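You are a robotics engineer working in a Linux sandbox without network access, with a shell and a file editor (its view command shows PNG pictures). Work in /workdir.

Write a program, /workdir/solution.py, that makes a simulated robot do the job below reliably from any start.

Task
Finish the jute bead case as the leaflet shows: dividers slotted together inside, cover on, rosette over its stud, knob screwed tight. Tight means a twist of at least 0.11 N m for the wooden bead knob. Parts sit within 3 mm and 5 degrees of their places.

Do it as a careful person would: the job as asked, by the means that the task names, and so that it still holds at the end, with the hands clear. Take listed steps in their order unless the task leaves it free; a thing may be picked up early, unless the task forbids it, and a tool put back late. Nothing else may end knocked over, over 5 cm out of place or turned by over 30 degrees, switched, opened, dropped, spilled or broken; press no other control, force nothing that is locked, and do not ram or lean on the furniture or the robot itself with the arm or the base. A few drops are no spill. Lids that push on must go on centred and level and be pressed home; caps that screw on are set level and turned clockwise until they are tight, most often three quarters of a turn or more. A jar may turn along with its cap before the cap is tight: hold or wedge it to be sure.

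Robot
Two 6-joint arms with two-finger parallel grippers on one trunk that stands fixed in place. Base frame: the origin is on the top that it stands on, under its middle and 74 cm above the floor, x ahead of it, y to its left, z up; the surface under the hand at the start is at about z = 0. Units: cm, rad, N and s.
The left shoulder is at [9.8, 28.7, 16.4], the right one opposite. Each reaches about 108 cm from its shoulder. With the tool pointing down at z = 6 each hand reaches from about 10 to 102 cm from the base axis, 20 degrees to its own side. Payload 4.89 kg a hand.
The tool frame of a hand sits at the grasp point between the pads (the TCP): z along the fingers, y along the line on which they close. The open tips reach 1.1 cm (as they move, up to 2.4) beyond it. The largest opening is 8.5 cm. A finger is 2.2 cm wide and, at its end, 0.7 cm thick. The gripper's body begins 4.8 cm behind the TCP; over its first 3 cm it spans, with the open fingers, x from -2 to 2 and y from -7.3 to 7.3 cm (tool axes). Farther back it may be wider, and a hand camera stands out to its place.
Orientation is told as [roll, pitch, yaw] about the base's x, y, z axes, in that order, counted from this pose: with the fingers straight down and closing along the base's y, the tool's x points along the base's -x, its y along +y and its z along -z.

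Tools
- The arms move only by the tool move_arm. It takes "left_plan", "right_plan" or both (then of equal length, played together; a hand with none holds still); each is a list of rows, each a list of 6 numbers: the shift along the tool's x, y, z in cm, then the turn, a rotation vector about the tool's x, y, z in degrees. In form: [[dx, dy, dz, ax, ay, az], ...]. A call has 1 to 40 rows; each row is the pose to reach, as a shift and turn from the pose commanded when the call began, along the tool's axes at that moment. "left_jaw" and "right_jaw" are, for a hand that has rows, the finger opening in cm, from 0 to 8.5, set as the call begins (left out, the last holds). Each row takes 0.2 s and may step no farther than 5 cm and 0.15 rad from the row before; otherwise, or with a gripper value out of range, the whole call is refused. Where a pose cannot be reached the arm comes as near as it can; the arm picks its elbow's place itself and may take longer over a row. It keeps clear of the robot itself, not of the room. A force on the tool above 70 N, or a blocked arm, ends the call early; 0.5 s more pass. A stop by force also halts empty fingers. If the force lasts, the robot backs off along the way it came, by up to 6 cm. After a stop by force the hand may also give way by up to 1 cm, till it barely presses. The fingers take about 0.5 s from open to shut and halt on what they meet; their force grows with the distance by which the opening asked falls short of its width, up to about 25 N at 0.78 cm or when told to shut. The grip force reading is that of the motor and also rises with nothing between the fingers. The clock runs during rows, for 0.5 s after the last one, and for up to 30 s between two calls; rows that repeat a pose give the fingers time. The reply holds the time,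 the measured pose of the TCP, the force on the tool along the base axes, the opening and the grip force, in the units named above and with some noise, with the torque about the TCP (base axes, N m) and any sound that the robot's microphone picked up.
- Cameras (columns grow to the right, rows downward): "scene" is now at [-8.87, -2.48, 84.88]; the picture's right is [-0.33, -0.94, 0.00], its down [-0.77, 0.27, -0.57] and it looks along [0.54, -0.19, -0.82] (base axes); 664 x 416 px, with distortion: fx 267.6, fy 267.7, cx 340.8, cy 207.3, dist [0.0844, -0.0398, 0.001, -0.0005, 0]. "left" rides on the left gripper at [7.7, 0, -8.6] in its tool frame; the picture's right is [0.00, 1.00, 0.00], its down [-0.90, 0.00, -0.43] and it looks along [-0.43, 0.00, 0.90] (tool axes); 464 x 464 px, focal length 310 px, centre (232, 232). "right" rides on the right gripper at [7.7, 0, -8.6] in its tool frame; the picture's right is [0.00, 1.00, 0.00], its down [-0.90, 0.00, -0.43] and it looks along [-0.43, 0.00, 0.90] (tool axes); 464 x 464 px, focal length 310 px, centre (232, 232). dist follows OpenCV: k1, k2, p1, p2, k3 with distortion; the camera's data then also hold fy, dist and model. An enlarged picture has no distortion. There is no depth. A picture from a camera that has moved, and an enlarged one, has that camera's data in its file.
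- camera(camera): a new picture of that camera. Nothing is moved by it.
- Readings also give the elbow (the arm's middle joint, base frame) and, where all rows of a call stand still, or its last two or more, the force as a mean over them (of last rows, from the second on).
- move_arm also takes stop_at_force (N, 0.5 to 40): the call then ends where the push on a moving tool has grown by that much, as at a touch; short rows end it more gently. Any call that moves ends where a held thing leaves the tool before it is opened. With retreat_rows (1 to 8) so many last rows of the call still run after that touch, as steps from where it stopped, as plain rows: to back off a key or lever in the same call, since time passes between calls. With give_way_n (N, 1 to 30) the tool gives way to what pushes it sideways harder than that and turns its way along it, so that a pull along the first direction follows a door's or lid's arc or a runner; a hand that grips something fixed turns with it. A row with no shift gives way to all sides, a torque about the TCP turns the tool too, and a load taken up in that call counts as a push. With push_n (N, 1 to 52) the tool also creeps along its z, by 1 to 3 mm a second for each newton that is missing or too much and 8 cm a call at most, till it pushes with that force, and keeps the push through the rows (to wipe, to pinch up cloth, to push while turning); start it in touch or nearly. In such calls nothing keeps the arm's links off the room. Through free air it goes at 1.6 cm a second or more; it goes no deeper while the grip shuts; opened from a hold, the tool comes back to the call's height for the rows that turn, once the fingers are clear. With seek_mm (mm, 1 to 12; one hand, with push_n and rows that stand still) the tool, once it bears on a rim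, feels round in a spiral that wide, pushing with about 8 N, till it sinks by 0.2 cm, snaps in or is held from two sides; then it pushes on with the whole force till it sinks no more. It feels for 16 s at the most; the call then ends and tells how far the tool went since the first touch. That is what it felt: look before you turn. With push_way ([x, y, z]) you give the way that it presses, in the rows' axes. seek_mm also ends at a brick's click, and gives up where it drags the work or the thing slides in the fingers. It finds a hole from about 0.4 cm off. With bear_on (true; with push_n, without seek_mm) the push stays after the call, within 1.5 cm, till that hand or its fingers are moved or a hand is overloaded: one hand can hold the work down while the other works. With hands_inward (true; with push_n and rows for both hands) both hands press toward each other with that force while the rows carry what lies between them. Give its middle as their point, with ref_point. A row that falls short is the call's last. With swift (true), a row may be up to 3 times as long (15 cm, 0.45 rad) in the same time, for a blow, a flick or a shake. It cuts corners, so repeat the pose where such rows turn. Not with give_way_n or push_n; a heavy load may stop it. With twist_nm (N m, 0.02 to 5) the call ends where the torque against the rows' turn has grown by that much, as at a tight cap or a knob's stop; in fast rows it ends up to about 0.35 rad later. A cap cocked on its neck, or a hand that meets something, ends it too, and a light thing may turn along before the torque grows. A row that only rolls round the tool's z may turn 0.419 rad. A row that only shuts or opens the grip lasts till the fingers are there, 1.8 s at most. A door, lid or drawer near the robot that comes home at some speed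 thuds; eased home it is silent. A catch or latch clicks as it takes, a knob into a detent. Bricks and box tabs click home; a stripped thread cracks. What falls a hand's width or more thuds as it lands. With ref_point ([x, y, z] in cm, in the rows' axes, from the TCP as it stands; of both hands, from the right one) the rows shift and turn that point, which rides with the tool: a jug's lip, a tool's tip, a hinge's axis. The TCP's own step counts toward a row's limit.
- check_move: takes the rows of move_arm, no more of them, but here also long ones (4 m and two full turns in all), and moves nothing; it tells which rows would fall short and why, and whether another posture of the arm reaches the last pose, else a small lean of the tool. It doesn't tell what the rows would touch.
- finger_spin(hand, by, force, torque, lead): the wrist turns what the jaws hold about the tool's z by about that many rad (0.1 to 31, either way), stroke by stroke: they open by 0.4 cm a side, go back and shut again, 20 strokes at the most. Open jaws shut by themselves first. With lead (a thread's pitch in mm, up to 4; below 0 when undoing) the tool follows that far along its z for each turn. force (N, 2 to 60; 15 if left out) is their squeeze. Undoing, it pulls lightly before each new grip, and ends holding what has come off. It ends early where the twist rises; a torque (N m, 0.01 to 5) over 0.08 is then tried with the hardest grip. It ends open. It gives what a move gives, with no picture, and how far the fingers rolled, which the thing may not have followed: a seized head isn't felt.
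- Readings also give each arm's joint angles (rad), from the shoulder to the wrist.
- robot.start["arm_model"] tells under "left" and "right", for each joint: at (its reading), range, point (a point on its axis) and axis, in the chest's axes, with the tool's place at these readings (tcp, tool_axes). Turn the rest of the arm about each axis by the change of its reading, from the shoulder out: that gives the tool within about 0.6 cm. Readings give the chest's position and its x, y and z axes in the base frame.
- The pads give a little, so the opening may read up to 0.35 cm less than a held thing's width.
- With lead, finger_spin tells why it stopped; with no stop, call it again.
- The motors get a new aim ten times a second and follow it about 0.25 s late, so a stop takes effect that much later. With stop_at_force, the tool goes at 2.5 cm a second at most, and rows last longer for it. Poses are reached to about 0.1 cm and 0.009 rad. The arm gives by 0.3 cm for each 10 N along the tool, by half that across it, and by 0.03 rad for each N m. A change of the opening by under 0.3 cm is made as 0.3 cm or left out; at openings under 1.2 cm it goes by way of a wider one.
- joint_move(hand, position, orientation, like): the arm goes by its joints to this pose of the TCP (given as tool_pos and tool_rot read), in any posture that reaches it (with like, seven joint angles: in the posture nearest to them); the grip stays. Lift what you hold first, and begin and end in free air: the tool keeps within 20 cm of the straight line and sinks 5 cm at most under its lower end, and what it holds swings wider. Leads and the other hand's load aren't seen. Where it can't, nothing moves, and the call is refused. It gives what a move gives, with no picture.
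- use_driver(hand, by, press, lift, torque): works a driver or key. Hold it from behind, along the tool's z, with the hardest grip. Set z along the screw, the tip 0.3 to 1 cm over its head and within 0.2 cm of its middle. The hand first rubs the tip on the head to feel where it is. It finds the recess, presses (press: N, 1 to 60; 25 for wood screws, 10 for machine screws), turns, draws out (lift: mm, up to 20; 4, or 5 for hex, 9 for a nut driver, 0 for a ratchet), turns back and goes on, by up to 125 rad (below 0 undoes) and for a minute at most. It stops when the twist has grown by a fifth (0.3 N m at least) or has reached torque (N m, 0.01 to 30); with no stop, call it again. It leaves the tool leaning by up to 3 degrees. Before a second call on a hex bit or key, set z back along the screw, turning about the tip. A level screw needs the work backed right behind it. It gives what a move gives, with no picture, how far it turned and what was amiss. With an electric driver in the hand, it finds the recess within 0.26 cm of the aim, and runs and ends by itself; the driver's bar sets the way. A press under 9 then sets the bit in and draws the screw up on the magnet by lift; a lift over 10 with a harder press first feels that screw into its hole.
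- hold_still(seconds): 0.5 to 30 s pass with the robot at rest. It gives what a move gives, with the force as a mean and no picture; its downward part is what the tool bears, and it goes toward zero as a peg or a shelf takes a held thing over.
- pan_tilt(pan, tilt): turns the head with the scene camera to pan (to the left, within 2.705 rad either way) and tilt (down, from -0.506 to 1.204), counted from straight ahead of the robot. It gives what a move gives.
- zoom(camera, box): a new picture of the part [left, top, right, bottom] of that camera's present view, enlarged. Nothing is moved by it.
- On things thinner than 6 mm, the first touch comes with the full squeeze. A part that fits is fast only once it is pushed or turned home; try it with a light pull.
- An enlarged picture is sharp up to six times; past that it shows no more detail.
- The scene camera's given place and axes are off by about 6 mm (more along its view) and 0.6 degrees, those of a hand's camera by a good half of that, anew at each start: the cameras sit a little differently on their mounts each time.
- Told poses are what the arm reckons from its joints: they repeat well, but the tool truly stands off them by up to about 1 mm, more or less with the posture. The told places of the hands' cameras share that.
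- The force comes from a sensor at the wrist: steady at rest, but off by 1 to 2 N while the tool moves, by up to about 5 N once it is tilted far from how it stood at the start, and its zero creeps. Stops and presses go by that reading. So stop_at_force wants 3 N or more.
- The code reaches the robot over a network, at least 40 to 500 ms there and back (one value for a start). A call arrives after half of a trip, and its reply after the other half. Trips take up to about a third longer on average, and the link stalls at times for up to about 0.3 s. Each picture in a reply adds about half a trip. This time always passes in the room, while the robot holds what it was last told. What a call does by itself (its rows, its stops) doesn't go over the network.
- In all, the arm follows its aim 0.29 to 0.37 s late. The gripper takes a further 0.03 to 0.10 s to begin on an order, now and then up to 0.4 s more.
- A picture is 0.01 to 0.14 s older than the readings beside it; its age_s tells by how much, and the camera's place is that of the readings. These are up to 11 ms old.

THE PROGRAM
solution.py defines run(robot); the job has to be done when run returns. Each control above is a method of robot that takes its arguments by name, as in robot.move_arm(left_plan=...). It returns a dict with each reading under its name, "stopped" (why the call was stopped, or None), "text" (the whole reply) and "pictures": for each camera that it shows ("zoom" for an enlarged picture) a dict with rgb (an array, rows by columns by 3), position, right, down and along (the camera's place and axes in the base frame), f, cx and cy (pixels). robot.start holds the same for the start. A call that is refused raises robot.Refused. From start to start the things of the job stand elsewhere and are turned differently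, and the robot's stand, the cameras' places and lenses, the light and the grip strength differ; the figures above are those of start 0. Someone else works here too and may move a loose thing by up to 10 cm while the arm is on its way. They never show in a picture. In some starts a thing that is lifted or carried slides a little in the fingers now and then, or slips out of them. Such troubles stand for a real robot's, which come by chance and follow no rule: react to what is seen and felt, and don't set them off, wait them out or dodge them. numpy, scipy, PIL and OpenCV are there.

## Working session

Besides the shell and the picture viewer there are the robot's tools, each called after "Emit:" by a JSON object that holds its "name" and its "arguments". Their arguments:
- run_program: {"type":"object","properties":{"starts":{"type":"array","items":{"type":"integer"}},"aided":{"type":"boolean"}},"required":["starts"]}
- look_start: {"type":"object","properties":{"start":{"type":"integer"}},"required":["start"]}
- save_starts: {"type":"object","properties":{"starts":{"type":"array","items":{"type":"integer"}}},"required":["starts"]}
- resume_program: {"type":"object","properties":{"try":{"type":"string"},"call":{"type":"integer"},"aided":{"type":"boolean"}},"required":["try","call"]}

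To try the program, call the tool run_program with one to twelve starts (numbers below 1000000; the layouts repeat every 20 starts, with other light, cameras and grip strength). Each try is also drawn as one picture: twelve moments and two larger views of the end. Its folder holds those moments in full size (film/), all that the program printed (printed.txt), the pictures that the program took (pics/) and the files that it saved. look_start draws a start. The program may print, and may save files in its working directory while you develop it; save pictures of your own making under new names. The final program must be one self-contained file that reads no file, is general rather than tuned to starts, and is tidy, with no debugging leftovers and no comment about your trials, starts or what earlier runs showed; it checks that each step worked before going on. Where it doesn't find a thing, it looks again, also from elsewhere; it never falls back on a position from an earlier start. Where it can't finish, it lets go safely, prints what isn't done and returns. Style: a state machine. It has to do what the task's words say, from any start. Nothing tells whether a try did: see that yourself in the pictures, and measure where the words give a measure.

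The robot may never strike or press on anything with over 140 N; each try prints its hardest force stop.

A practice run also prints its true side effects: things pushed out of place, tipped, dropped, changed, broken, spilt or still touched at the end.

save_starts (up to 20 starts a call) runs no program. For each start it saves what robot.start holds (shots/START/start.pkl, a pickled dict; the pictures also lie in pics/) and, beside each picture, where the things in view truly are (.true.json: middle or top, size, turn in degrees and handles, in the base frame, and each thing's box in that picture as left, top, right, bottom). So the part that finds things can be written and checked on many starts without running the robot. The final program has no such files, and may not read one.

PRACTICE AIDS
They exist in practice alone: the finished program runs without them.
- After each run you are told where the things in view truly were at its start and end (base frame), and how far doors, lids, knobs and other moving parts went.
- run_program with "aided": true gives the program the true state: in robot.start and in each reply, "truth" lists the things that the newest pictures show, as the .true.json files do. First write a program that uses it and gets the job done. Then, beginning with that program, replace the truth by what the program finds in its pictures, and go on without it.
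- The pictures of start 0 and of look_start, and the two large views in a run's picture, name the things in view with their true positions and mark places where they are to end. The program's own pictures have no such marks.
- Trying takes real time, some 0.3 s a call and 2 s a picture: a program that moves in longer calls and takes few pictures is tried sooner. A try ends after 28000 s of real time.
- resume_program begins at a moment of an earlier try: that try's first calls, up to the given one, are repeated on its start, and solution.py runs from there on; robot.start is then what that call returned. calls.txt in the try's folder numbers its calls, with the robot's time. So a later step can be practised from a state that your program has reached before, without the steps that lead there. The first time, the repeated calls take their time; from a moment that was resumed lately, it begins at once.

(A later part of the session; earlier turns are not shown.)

View /workdir/runs/002_start1/pics/000_scene.png

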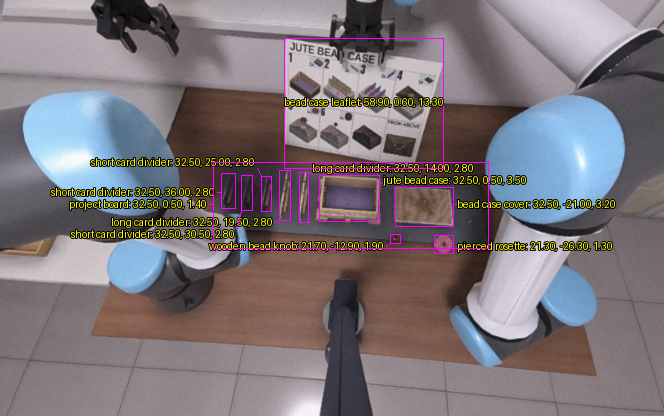

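```bash
cd /workdir; python3 -c "
import json,pickle
for s in range(20):
    d=pickle.load(open(f'shots/{s}/start.pkl','rb'))
    T={}
    for c in ['scene','left','right']:
        t=json.load(open(f'shots/{s}/pics/000_{c}.true.json'))['things']
        if len(t)>len(T): T=t
    print('---',s,d['left_tool_pos'],d['right_tool_pos'],d['head pan, tilt'],d['chest position'], d['pictures']['scene']['position'], d['pictures']['left']['f'], d['pictures']['right']['f'])
    for t in T: print('  ',t['name'],t['centre'],t['size'],t['yaw'],t['tilt'],t['foot_top_z'], {k:v for k,v in t.items() if k not in ('name','centre','size','yaw','tilt','foot_top_z','box')})
"
```

```text
--- 0 [49.38, 40.57, 33.34] [55.9, -4.92, 28.42] [-0.335, 0.96] [-0.0, -0.0, 16.42] [-8.87 -2.48 84.88] 309.5 309.5
   long card divider [32.5, 14.0, 2.8] [14.8, 0.3, 3.8] 0.0 0 [0.9, 4.7] {}
   long card divider [32.5, 19.5, 2.8] [14.8, 0.3, 3.8] 0.0 0 [0.9, 4.7] {}
   short card divider [32.5, 25.0, 2.8] [9.8, 0.3, 3.8] 0.0 0 [0.9, 4.7] {}
   short card divider [32.5, 30.5, 2.8] [9.8, 0.3, 3.8] 0.0 0 [0.9, 4.7] {}
   short card divider [32.5, 36.0, 2.8] [9.8, 0.3, 3.8] 0.0 0 [0.9, 4.7] {}
   bead case cover [37.9, -20.2, 3.2] [16.4, 11.4, 4.6] -102.0 0 [0.9, 5.5] {}
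   pierced rosette [22.3, -39.0, 1.2] [4.8, 4.8, 0.9] 59.0 19 [-0.3, 2.7] {}
   wooden bead knob [44.6, -36.6, 1.4] [2.4, 2.3, 2.0] -9.0 27 [-0.1, 2.9] {}
   bead case leaflet [59.7, 2.4, 13.3] [42.0, 19.3, 26.5] -90.0 0 [0.0, 26.5] {}
   jute bead case [32.5, 0.5, 3.5] [16.4, 11.4, 5.2] -90.0 0 [0.9, 6.1] {}
   project board [32.5, 0.5, 1.4] [78.0, 22.0, 2.7] -90.0 0 [0.0, 2.7] {}
--- 1 [50.24, 46.41, 34.44] [56.09, 0.32, 30.97] [0.07, 1.127] [0.0, -0.0, 16.41] [-9.65  0.44 83.71] 309.5 309.5
   long card divider [32.5, 14.0, 2.8] [14.8, 0.3, 3.8] 0.0 0 [0.9, 4.7] {}
   long card divider [32.5, 19.5, 2.8] [14.8, 0.3, 3.8] 0.0 0 [0.9, 4.7] {}
   short card divider [32.5, 25.0, 2.8] [9.8, 0.3, 3.8] 0.0 0 [0.9, 4.7] {}
   short card divider [32.5, 30.5, 2.8] [9.8, 0.3, 3.8] 0.0 0 [0.9, 4.7] {}
   short card divider [32.5, 36.0, 2.8] [9.8, 0.3, 3.8] 0.0 0 [0.9, 4.7] {}
   bead case cover [32.5, -21.0, 3.2] [16.4, 11.4, 4.6] -90.0 0 [0.9, 5.5] {}
   pierced rosette [21.3, -26.3, 1.3] [4.8, 4.8, 0.9] -94.0 22 [-0.1, 2.7] {}
   wooden bead knob [21.7, -12.9, 1.9] [2.4, 2.3, 2.0] 97.0 0 [0.9, 2.9] {}
   bead case leaflet [58.9, 0.6, 13.3] [42.0, 19.3, 26.5] -98.0 0 [0.0, 26.5] {}
   jute bead case [32.5, 0.5, 3.5] [16.4, 11.4, 5.2] -90.0 0 [0.9, 6.1] {}
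   project board [32.5, 0.5, 1.4] [78.0, 22.0, 2.7] -90.0 0 [0.0, 2.7] {}
--- 2 [60.98, 31.56, 26.97] [62.4, -20.66, 31.9] [-0.009, 1.136] [-0.0, -0.01, 16.4] [-9.700e+00 -5.000e-02  8.365e+01] 309.5 309.5
   long card divider [32.5, 9.0, 2.8] [14.8, 0.3, 3.8] 0.0 0 [0.9, 4.7] {}
   long card divider [32.5, 14.5, 2.8] [14.8, 0.3, 3.8] 0.0 0 [0.9, 4.7] {}
   short card divider [32.5, 20.0, 2.8] [9.8, 0.3, 3.8] 0.0 0 [0.9, 4.7] {}
   short card divider [32.5, 25.5, 2.8] [9.8, 0.3, 3.8] 0.0 0 [0.9, 4.7] {}
   short card divider [32.5, 31.0, 2.8] [9.8, 0.3, 3.8] 0.0 0 [0.9, 4.7] {}
   bead case cover [32.5, -26.0, 3.2] [16.4, 11.4, 4.6] -90.0 0 [0.9, 5.5] {}
   pierced rosette [21.3, -38.6, 1.3] [4.8, 4.8, 0.9] -51.0 22 [-0.4, 3.0] {}
   wooden bead knob [19.1, -29.5, 1.1] [2.4, 2.3, 2.0] 86.0 90 [-0.5, 2.8] {}
   bead case leaflet [59.3, -6.5, 13.3] [42.0, 19.3, 26.5] -100.0 0 [0.0, 26.5] {}
   jute bead case [32.5, -4.5, 3.5] [16.4, 11.4, 5.2] -90.0 0 [0.9, 6.1] {}
--- 3 [52.79, 50.25, 33.54] [38.81, -1.47, 36.18] [0.154, 1.138] [0.01, -0.01, 16.39] [-9.78  0.96 83.65] 309.5 309.5
   long card divider [32.5, 14.0, 2.8] [14.8, 0.3, 3.8] 0.0 0 [0.9, 4.7] {}
   long card divider [32.5, 19.5, 2.8] [14.8, 0.3, 3.8] 0.0 0 [0.9, 4.7] {}
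   short card divider [32.5, 25.0, 2.8] [9.8, 0.3, 3.8] 0.0 0 [0.9, 4.7] {}
   short card divider [32.5, 30.5, 2.8] [9.8, 0.3, 3.8] 0.0 0 [0.9, 4.7] {}
   short card divider [32.5, 36.0, 2.8] [9.8, 0.3, 3.8] 0.0 0 [0.9, 4.7] {}
   bead case cover [34.3, -19.8, 3.2] [16.4, 11.4, 4.6] 76.0 0 [0.9, 5.5] {}
   pierced rosette [12.5, -25.4, 0.5] [4.8, 4.8, 0.9] 142.0 0 [0.0, 0.9] {}
   wooden bead knob [44.7, -32.8, 1.4] [2.4, 2.3, 2.0] -113.0 29 [-0.2, 3.1] {}
   bead case leaflet [58.4, 0.7, 13.3] [42.0, 19.3, 26.5] -98.0 0 [0.0, 26.5] {}
   jute bead case [32.5, 0.5, 3.5] [16.4, 11.4, 5.2] -90.0 0 [0.9, 6.1] {}
   project board [32.5, 0.5, 1.4] [78.0, 22.0, 2.7] -90.0 0 [0.0, 2.7] {}
--- 4 [44.08, 60.98, 31.22] [38.61, 4.33, 31.05] [0.099, 1.03] [-0.01, 0.02, 16.4] [-8.96  0.69 84.37] 309.5 309.5
   long card divider [27.5, 19.0, 2.8] [14.8, 0.3, 3.8] 0.0 0 [0.9, 4.7] {}
   long card divider [27.5, 24.5, 2.8] [14.8, 0.3, 3.8] 0.0 0 [0.9, 4.7] {}
   short card divider [27.5, 30.0, 2.8] [9.8, 0.3, 3.8] 0.0 0 [0.9, 4.7] {}
   short card divider [27.5, 35.5, 2.8] [9.8, 0.3, 3.8] 0.0 0 [0.9, 4.7] {}
   short card divider [27.5, 41.0, 2.8] [9.8, 0.3, 3.8] 0.0 0 [0.9, 4.7] {}
   bead case cover [31.4, -15.3, 3.2] [16.4, 11.4, 4.6] 2.0 0 [0.9, 5.5] {}
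   pierced rosette [17.1, -29.6, 1.4] [4.8, 4.8, 0.9] -71.0 0 [0.9, 1.8] {}
   wooden bead knob [35.8, -29.2, 1.9] [2.4, 2.3, 2.0] 99.0 0 [0.9, 2.9] {}
   bead case leaflet [51.4, 6.7, 13.3] [42.0, 19.3, 26.5] -90.0 0 [0.0, 26.5] {}
   jute bead case [27.5, 5.5, 3.5] [16.4, 11.4, 5.2] -90.0 0 [0.9, 6.1] {}
   project board [27.5, 5.5, 1.4] [78.0, 22.0, 2.7] -90.0 0 [0.0, 2.7] {}
--- 5 [56.62, 48.61, 31.46] [55.48, -8.21, 34.33] [0.044, 1.122] [0.02, -0.01, 16.41] [-9.59  0.28 83.75] 309.5 309.5
   long card divider [32.5, 14.0, 2.8] [14.8, 0.3, 3.8] 0.0 0 [0.9, 4.7] {}
   long card divider [32.5, 19.5, 2.8] [14.8, 0.3, 3.8] 0.0 0 [0.9, 4.7] {}
   short card divider [32.5, 25.0, 2.8] [9.8, 0.3, 3.8] 0.0 0 [0.9, 4.7] {}
   short card divider [32.5, 30.5, 2.8] [9.8, 0.3, 3.8] 0.0 0 [0.9, 4.7] {}
   short card divider [32.5, 36.0, 2.8] [9.8, 0.3, 3.8] 0.0 0 [0.9, 4.7] {}
   bead case cover [32.5, -21.0, 3.2] [16.4, 11.4, 4.6] -90.0 0 [0.9, 5.5] {}
   pierced rosette [21.6, -36.2, 1.4] [4.8, 4.8, 0.9] -119.0 0 [0.9, 1.8] {}
   wooden bead knob [42.5, -22.4, 1.9] [2.4, 2.3, 2.0] 145.0 0 [0.9, 2.9] {}
   bead case leaflet [59.0, -10.1, 13.3] [42.0, 19.3, 26.5] -88.0 0 [0.0, 26.5] {}
   jute bead case [32.5, 0.5, 3.5] [16.4, 11.4, 5.2] -90.0 0 [0.9, 6.1] {}
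   project board [32.5, 0.5, 1.4] [78.0, 22.0, 2.7] -90.0 0 [0.0, 2.7] {}
--- 6 [51.07, 23.25, 31.69] [61.43, -27.93, 29.65] [-0.401, 0.965] [0.02, -0.0, 16.39] [-9.08 -2.93 84.85] 309.5 309.5
   long card divider [32.5, 4.0, 2.8] [14.8, 0.3, 3.8] 0.0 0 [0.9, 4.7] {}
   long card divider [32.5, 9.5, 2.8] [14.8, 0.3, 3.8] 0.0 0 [0.9, 4.7] {}
   short card divider [32.5, 15.0, 2.8] [9.8, 0.3, 3.8] 0.0 0 [0.9, 4.7] {}
   short card divider [32.5, 20.5, 2.8] [9.8, 0.3, 3.8] 0.0 0 [0.9, 4.7] {}
   short card divider [32.5, 26.0, 2.8] [9.8, 0.3, 3.8] 0.0 0 [0.9, 4.7] {}
   bead case cover [36.8, -28.8, 3.2] [16.4, 11.4, 4.6] -45.0 0 [0.9, 5.5] {}
   pierced rosette [22.6, -36.5, 1.4] [4.8, 4.8, 0.9] -91.0 0 [0.9, 1.8] {}
   wooden bead knob [42.9, -46.8, 1.9] [2.4, 2.3, 2.0] -156.0 0 [0.9, 2.9] {}
   bead case leaflet [59.8, -5.0, 13.3] [42.0, 19.3, 26.5] -89.0 0 [0.0, 26.5] {}
   jute bead case [32.5, -9.5, 3.5] [16.4, 11.4, 5.2] -90.0 0 [0.9, 6.1] {}
--- 7 [64.99, 32.32, 32.11] [46.6, -9.04, 35.86] [-0.084, 1.096] [-0.01, -0.02, 16.41] [-9.42 -0.55 83.92] 309.5 309.5
   long card divider [32.5, 9.0, 2.8] [14.8, 0.3, 3.8] 0.0 0 [0.9, 4.7] {}
   long card divider [32.5, 14.5, 2.8] [14.8, 0.3, 3.8] 0.0 0 [0.9, 4.7] {}
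   short card divider [32.5, 20.0, 2.8] [9.8, 0.3, 3.8] 0.0 0 [0.9, 4.7] {}
   short card divider [32.5, 25.5, 2.8] [9.8, 0.3, 3.8] 0.0 0 [0.9, 4.7] {}
   short card divider [32.5, 31.0, 2.8] [9.8, 0.3, 3.8] 0.0 0 [0.9, 4.7] {}
   bead case cover [38.1, -23.9, 3.2] [16.4, 11.4, 4.6] -81.0 0 [0.9, 5.5] {}
   pierced rosette [21.8, -36.6, 1.4] [4.8, 4.8, 0.9] 131.0 0 [0.9, 1.8] {}
   wooden bead knob [40.2, -46.0, 1.1] [2.4, 2.3, 2.0] -177.0 90 [-0.3, 2.6] {}
   bead case leaflet [59.9, 6.0, 13.3] [42.0, 19.3, 26.5] -94.0 0 [0.0, 26.5] {}
   jute bead case [32.5, -4.5, 3.5] [16.4, 11.4, 5.2] -90.0 0 [0.9, 6.1] {}
   project board [32.5, -4.5, 1.4] [78.0, 22.0, 2.7] -90.0 0 [0.0, 2.7] {}
--- 8 [46.61, 31.22, 33.88] [54.56, -12.98, 29.07] [-0.168, 1.086] [0.01, -0.0, 16.42] [-9.41 -1.12 83.99] 309.5 309.5
   long card divider [32.5, 14.0, 2.8] [14.8, 0.3, 3.8] 0.0 0 [0.9, 4.7] {}
   long card divider [32.5, 19.5, 2.8] [14.8, 0.3, 3.8] 0.0 0 [0.9, 4.7] {}
   short card divider [32.5, 25.0, 2.8] [9.8, 0.3, 3.8] 0.0 0 [0.9, 4.7] {}
   short card divider [32.5, 30.5, 2.8] [9.8, 0.3, 3.8] 0.0 0 [0.9, 4.7] {}
   short card divider [32.5, 36.0, 2.8] [9.8, 0.3, 3.8] 0.0 0 [0.9, 4.7] {}
   bead case cover [36.5, -20.4, 3.2] [16.4, 11.4, 4.6] -63.0 0 [0.9, 5.5] {}
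   pierced rosette [20.7, -38.2, 1.1] [4.8, 4.8, 0.9] 170.0 17 [-0.1, 2.4] {}
   wooden bead knob [19.2, -19.7, 1.1] [2.4, 2.3, 2.0] 82.0 90 [0.0, 2.3] {}
   bead case leaflet [59.8, -4.4, 13.3] [42.0, 19.3, 26.5] -90.0 0 [0.0, 26.5] {}
   jute bead case [32.5, 0.5, 3.5] [16.4, 11.4, 5.2] -90.0 0 [0.9, 6.1] {}
   project board [32.5, 0.5, 1.4] [78.0, 22.0, 2.7] -90.0 0 [0.0, 2.7] {}
--- 9 [45.72, 32.53, 34.79] [55.44, -8.52, 30.38] [0.134, 1.07] [-0.01, 0.0, 16.41] [-9.27  0.91 84.09] 309.5 309.5
   long card divider [32.5, 14.0, 2.8] [14.8, 0.3, 3.8] 0.0 0 [0.9, 4.7] {}
   long card divider [32.5, 19.5, 2.8] [14.8, 0.3, 3.8] 0.0 0 [0.9, 4.7] {}
   short card divider [32.5, 25.0, 2.8] [9.8, 0.3, 3.8] 0.0 0 [0.9, 4.7] {}
   short card divider [32.5, 30.5, 2.8] [9.8, 0.3, 3.8] 0.0 0 [0.9, 4.7] {}
   short card divider [32.5, 36.0, 2.8] [9.8, 0.3, 3.8] 0.0 0 [0.9, 4.7] {}
   bead case cover [36.7, -19.7, 3.2] [16.4, 11.4, 4.6] -109.0 0 [0.9, 5.5] {}
   pierced rosette [22.6, -31.3, 1.4] [4.8, 4.8, 0.9] 119.0 0 [0.9, 1.8] {}
   wooden bead knob [36.7, -32.1, 1.9] [2.4, 2.3, 2.0] 66.0 0 [0.9, 2.9] {}
   bead case leaflet [59.3, -8.1, 13.3] [42.0, 19.3, 26.5] -90.0 0 [0.0, 26.5] {}
   jute bead case [32.5, 0.5, 3.5] [16.4, 11.4, 5.2] -90.0 0 [0.9, 6.1] {}
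   project board [32.5, 0.5, 1.4] [78.0, 22.0, 2.7] -90.0 0 [0.0, 2.7] {}
--- 10 [53.37, 17.39, 36.8] [60.79, -27.1, 33.21] [-0.103, 1.1] [-0.01, 0.01, 16.42] [-9.45 -0.67 83.89] 309.5 309.5
   long card divider [32.5, 4.0, 2.8] [14.8, 0.3, 3.8] 0.0 0 [0.9, 4.7] {}
   long card divider [32.5, 9.5, 2.8] [14.8, 0.3, 3.8] 0.0 0 [0.9, 4.7] {}
   short card divider [32.5, 15.0, 2.8] [9.8, 0.3, 3.8] 0.0 0 [0.9, 4.7] {}
   short card divider [32.5, 20.5, 2.8] [9.8, 0.3, 3.8] 0.0 0 [0.9, 4.7] {}
   short card divider [32.5, 26.0, 2.8] [9.8, 0.3, 3.8] 0.0 0 [0.9, 4.7] {}
   bead case cover [32.5, -31.0, 3.2] [16.4, 11.4, 4.6] -90.0 0 [0.9, 5.5] {}
   wooden bead knob [38.5, -43.3, 1.9] [2.4, 2.3, 2.0] -77.0 0 [0.9, 2.9] {}
   bead case leaflet [58.6, -15.1, 13.3] [42.0, 19.3, 26.5] -95.0 0 [0.0, 26.5] {}
--- 11 [49.45, 35.87, 32.22] [55.5, -8.43, 33.53] [0.141, 1.176] [-0.0, 0.01, 16.38] [-9.92  0.87 83.05] 309.5 309.5
   long card divider [32.5, 14.0, 2.8] [14.8, 0.3, 3.8] 0.0 0 [0.9, 4.7] {}
   long card divider [32.5, 19.5, 2.8] [14.8, 0.3, 3.8] 0.0 0 [0.9, 4.7] {}
   short card divider [32.5, 25.0, 2.8] [9.8, 0.3, 3.8] 0.0 0 [0.9, 4.7] {}
   short card divider [32.5, 30.5, 2.8] [9.8, 0.3, 3.8] 0.0 0 [0.9, 4.7] {}
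   short card divider [32.5, 36.0, 2.8] [9.8, 0.3, 3.8] 0.0 0 [0.9, 4.7] {}
   bead case cover [30.7, -19.1, 3.2] [16.4, 11.4, 4.6] 71.0 0 [0.9, 5.5] {}
   pierced rosette [14.9, -27.3, 0.5] [4.8, 4.8, 0.9] -15.0 0 [0.0, 0.9] {}
   wooden bead knob [42.4, -30.8, 1.9] [2.4, 2.3, 2.0] -40.0 0 [0.9, 2.9] {}
   bead case leaflet [58.9, 10.2, 13.3] [42.0, 19.3, 26.5] -90.0 0 [0.0, 26.5] {}
   jute bead case [32.5, 0.5, 3.5] [16.4, 11.4, 5.2] -90.0 0 [0.9, 6.1] {}
   project board [32.5, 0.5, 1.4] [78.0, 22.0, 2.7] -90.0 0 [0.0, 2.7] {}
--- 12 [51.32, 38.22, 29.54] [56.0, -3.63, 26.91] [0.082, 1.044] [-0.01, 0.02, 16.41] [-9.04  0.56 84.27] 309.5 309.5
   long card divider [32.5, 14.0, 2.8] [14.8, 0.3, 3.8] 0.0 0 [0.9, 4.7] {}
   long card divider [32.5, 19.5, 2.8] [14.8, 0.3, 3.8] 0.0 0 [0.9, 4.7] {}
   short card divider [32.5, 25.0, 2.8] [9.8, 0.3, 3.8] 0.0 0 [0.9, 4.7] {}
   short card divider [32.5, 30.5, 2.8] [9.8, 0.3, 3.8] 0.0 0 [0.9, 4.7] {}
   short card divider [32.5, 36.0, 2.8] [9.8, 0.3, 3.8] 0.0 0 [0.9, 4.7] {}
   bead case cover [32.5, -21.0, 3.2] [16.4, 11.4, 4.6] -90.0 0 [0.9, 5.5] {}
   pierced rosette [21.9, -35.3, 1.4] [4.8, 4.8, 0.9] -76.0 0 [0.9, 1.8] {}
   wooden bead knob [44.6, -26.2, 1.4] [2.4, 2.3, 2.0] 128.0 29 [-0.2, 3.1] {}
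   bead case leaflet [60.2, 6.1, 13.3] [42.0, 19.3, 26.5] -83.0 0 [0.0, 26.5] {}
   jute bead case [32.5, 0.5, 3.5] [16.4, 11.4, 5.2] -90.0 0 [0.9, 6.1] {}
   project board [32.5, 0.5, 1.4] [78.0, 22.0, 2.7] -90.0 0 [0.0, 2.7] {}
--- 13 [51.26, 22.81, 29.01] [60.53, -21.4, 30.15] [-0.147, 1.045] [0.0, 0.0, 16.39] [-9.1  -1.02 84.26] 309.5 309.5
   long card divider [32.5, 9.0, 2.8] [14.8, 0.3, 3.8] 0.0 0 [0.9, 4.7] {}
   long card divider [32.5, 14.5, 2.8] [14.8, 0.3, 3.8] 0.0 0 [0.9, 4.7] {}
   short card divider [32.5, 20.0, 2.8] [9.8, 0.3, 3.8] 0.0 0 [0.9, 4.7] {}
   short card divider [32.5, 25.5, 2.8] [9.8, 0.3, 3.8] 0.0 0 [0.9, 4.7] {}
   short card divider [32.5, 31.0, 2.8] [9.8, 0.3, 3.8] 0.0 0 [0.9, 4.7] {}
   bead case cover [32.5, -26.0, 3.2] [16.4, 11.4, 4.6] -90.0 0 [0.9, 5.5] {}
   pierced rosette [22.9, -39.5, 1.4] [4.8, 4.8, 0.9] -134.0 0 [0.9, 1.8] {}
   wooden bead knob [21.9, -29.4, 1.9] [2.4, 2.3, 2.0] 147.0 0 [0.9, 2.9] {}
   bead case leaflet [58.3, 8.7, 13.3] [42.0, 19.3, 26.5] -83.0 0 [0.0, 26.5] {}
   jute bead case [32.5, -4.5, 3.5] [16.4, 11.4, 5.2] -90.0 0 [0.9, 6.1] {}
   project board [32.5, -4.5, 1.4] [78.0, 22.0, 2.7] -90.0 0 [0.0, 2.7] {}
--- 14 [55.2, 30.06, 33.42] [53.52, -16.83, 29.43] [-0.286, 1.14] [0.0, -0.0, 16.39] [-9.98 -1.77 83.64] 309.5 309.5
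   long card divider [27.5, 9.0, 2.8] [14.8, 0.3, 3.8] 0.0 0 [0.9, 4.7] {}
   long card divider [27.5, 14.5, 2.8] [14.8, 0.3, 3.8] 0.0 0 [0.9, 4.7] {}
   short card divider [27.5, 20.0, 2.8] [9.8, 0.3, 3.8] 0.0 0 [0.9, 4.7] {}
   short card divider [27.5, 25.5, 2.8] [9.8, 0.3, 3.8] 0.0 0 [0.9, 4.7] {}
   short card divider [27.5, 31.0, 2.8] [9.8, 0.3, 3.8] 0.0 0 [0.9, 4.7] {}
   bead case cover [27.5, -26.0, 3.2] [16.4, 11.4, 4.6] -90.0 0 [0.9, 5.5] {}
   pierced rosette [15.3, -34.4, 1.1] [4.8, 4.8, 0.9] -4.0 15 [0.0, 2.1] {}
   wooden bead knob [30.7, -46.0, 1.1] [2.4, 2.3, 2.0] 174.0 90 [-0.3, 2.6] {}
   bead case leaflet [54.0, -5.1, 13.3] [42.0, 19.3, 26.5] -97.0 0 [0.0, 26.5] {}
   jute bead case [27.5, -4.5, 3.5] [16.4, 11.4, 5.2] -90.0 0 [0.9, 6.1] {}
   project board [27.5, -4.5, 1.4] [78.0, 22.0, 2.7] -90.0 0 [0.0, 2.7] {}
--- 15 [54.4, 54.68, 30.41] [47.43, -2.52, 28.43] [0.079, 1.148] [0.01, -0.0, 16.4] [-9.8   0.49 83.58] 309.5 309.5
   long card divider [27.5, 19.0, 2.8] [14.8, 0.3, 3.8] 0.0 0 [0.9, 4.7] {}
   long card divider [27.5, 24.5, 2.8] [14.8, 0.3, 3.8] 0.0 0 [0.9, 4.7] {}
   short card divider [27.5, 30.0, 2.8] [9.8, 0.3, 3.8] 0.0 0 [0.9, 4.7] {}
   short card divider [27.5, 35.5, 2.8] [9.8, 0.3, 3.8] 0.0 0 [0.9, 4.7] {}
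   short card divider [27.5, 41.0, 2.8] [9.8, 0.3, 3.8] 0.0 0 [0.9, 4.7] {}
   bead case cover [30.6, -16.2, 3.2] [16.4, 11.4, 4.6] -111.0 0 [0.9, 5.5] {}
   pierced rosette [24.0, -35.9, 0.5] [4.8, 4.8, 0.9] 114.0 0 [0.0, 0.9] {}
   wooden bead knob [18.4, -6.8, 1.9] [2.4, 2.3, 2.0] -105.0 0 [0.9, 2.9] {}
   bead case leaflet [53.2, 15.6, 13.3] [42.0, 19.3, 26.5] -83.0 0 [0.0, 26.5] {}
   jute bead case [27.5, 5.5, 3.5] [16.4, 11.4, 5.2] -90.0 0 [0.9, 6.1] {}
   project board [27.5, 5.5, 1.4] [78.0, 22.0, 2.7] -90.0 0 [0.0, 2.7] {}
--- 16 [61.4, 26.39, 26.38] [58.78, -35.77, 29.59] [-0.459, 1.044] [-0.02, -0.0, 16.39] [-9.74 -3.1  84.28] 309.5 309.5
   long card divider [32.5, 4.0, 2.8] [14.8, 0.3, 3.8] 0.0 0 [0.9, 4.7] {}
   long card divider [32.5, 9.5, 2.8] [14.8, 0.3, 3.8] 0.0 0 [0.9, 4.7] {}
   short card divider [32.5, 15.0, 2.8] [9.8, 0.3, 3.8] 0.0 0 [0.9, 4.7] {}
   short card divider [32.5, 20.5, 2.8] [9.8, 0.3, 3.8] 0.0 0 [0.9, 4.7] {}
   short card divider [32.5, 26.0, 2.8] [9.8, 0.3, 3.8] 0.0 0 [0.9, 4.7] {}
   bead case cover [34.1, -25.7, 3.2] [16.4, 11.4, 4.6] -178.0 0 [0.9, 5.5] {}
   wooden bead knob [38.1, -42.1, 1.9] [2.4, 2.3, 2.0] 92.0 0 [0.9, 2.9] {}
   bead case leaflet [58.8, -15.7, 13.3] [42.0, 19.3, 26.5] -90.0 0 [0.0, 26.5] {}
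--- 17 [65.16, 43.15, 31.83] [55.56, -7.58, 34.41] [-0.145, 1.025] [-0.01, -0.01, 16.43] [-8.96 -1.03 84.41] 309.5 309.5
   long card divider [32.5, 14.0, 2.8] [14.8, 0.3, 3.8] 0.0 0 [0.9, 4.7] {}
   long card divider [32.5, 19.5, 2.8] [14.8, 0.3, 3.8] 0.0 0 [0.9, 4.7] {}
   short card divider [32.5, 25.0, 2.8] [9.8, 0.3, 3.8] 0.0 0 [0.9, 4.7] {}
   short card divider [32.5, 30.5, 2.8] [9.8, 0.3, 3.8] 0.0 0 [0.9, 4.7] {}
   short card divider [32.5, 36.0, 2.8] [9.8, 0.3, 3.8] 0.0 0 [0.9, 4.7] {}
   bead case cover [32.5, -21.0, 3.2] [16.4, 11.4, 4.6] -90.0 0 [0.9, 5.5] {}
   pierced rosette [21.1, -39.2, 1.1] [4.8, 4.8, 0.9] 84.0 17 [-0.2, 2.4] {}
   wooden bead knob [42.9, -23.7, 1.9] [2.4, 2.3, 2.0] 149.0 0 [0.9, 2.9] {}
   bead case leaflet [58.7, -4.5, 13.3] [42.0, 19.3, 26.5] -84.0 0 [0.0, 26.5] {}
   jute bead case [32.5, 0.5, 3.5] [16.4, 11.4, 5.2] -90.0 0 [0.9, 6.1] {}
   project board [32.5, 0.5, 1.4] [78.0, 22.0, 2.7] -90.0 0 [0.0, 2.7] {}
--- 18 [43.62, 40.7, 28.06] [55.49, -8.57, 36.76] [0.066, 1.115] [0.0, 0.0, 16.42] [-9.56  0.43 83.79] 309.5 309.5
   long card divider [32.5, 14.0, 2.8] [14.8, 0.3, 3.8] 0.0 0 [0.9, 4.7] {}
   long card divider [32.5, 19.5, 2.8] [14.8, 0.3, 3.8] 0.0 0 [0.9, 4.7] {}
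   short card divider [32.5, 25.0, 2.8] [9.8, 0.3, 3.8] 0.0 0 [0.9, 4.7] {}
   short card divider [32.5, 30.5, 2.8] [9.8, 0.3, 3.8] 0.0 0 [0.9, 4.7] {}
   short card divider [32.5, 36.0, 2.8] [9.8, 0.3, 3.8] 0.0 0 [0.9, 4.7] {}
   bead case cover [33.8, -18.4, 3.2] [16.4, 11.4, 4.6] -151.0 0 [0.9, 5.5] {}
   pierced rosette [23.0, -35.0, 1.4] [4.8, 4.8, 0.9] -175.0 0 [0.9, 1.8] {}
   wooden bead knob [39.1, -34.1, 1.9] [2.4, 2.3, 2.0] 46.0 0 [0.9, 2.9] {}
   bead case leaflet [59.3, 4.0, 13.3] [42.0, 19.3, 26.5] -86.0 0 [0.0, 26.5] {}
   jute bead case [32.5, 0.5, 3.5] [16.4, 11.4, 5.2] -90.0 0 [0.9, 6.1] {}
   project board [32.5, 0.5, 1.4] [78.0, 22.0, 2.7] -90.0 0 [0.0, 2.7] {}
--- 19 [48.17, 36.33, 34.49] [55.81, -5.62, 29.4] [-0.143, 1.058] [0.02, -0.01, 16.4] [-9.19 -0.99 84.18] 309.5 309.5
   long card divider [32.5, 14.0, 2.8] [14.8, 0.3, 3.8] 0.0 0 [0.9, 4.7] {}
   long card divider [32.5, 19.5, 2.8] [14.8, 0.3, 3.8] 0.0 0 [0.9, 4.7] {}
   short card divider [32.5, 25.0, 2.8] [9.8, 0.3, 3.8] 0.0 0 [0.9, 4.7] {}
   short card divider [32.5, 30.5, 2.8] [9.8, 0.3, 3.8] 0.0 0 [0.9, 4.7] {}
   short card divider [32.5, 36.0, 2.8] [9.8, 0.3, 3.8] 0.0 0 [0.9, 4.7] {}
   bead case cover [36.0, -20.2, 3.2] [16.4, 11.4, 4.6] -105.0 0 [0.9, 5.5] {}
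   pierced rosette [9.8, -27.1, 0.5] [4.8, 4.8, 0.9] 133.0 0 [0.0, 0.9] {}
   wooden bead knob [44.6, -32.6, 1.4] [2.4, 2.3, 2.0] 165.0 28 [-0.1, 3.0] {}
   bead case leaflet [56.4, 1.3, 13.3] [42.0, 19.3, 26.5] -86.0 0 [0.0, 26.5] {}
   jute bead case [32.5, 0.5, 3.5] [16.4, 11.4, 5.2] -90.0 0 [0.9, 6.1] {}
   project board [32.5, 0.5, 1.4] [78.0, 22.0, 2.7] -90.0 0 [0.0, 2.7] {}
```

```bash
cd /workdir; python3 -c "
from PIL import Image
import numpy as np
for part in range(2):
    im=Image.new('RGB',(664*3,416*4))
    for i in range(10):
        s=part*10+i
        im.paste(Image.open(f'shots/{s}/pics/000_scene.png'),((i%3)*664,(i//3)*416))
    im.save(f'pics/sheet{part}.png')
"
```

```text
(no output)
```

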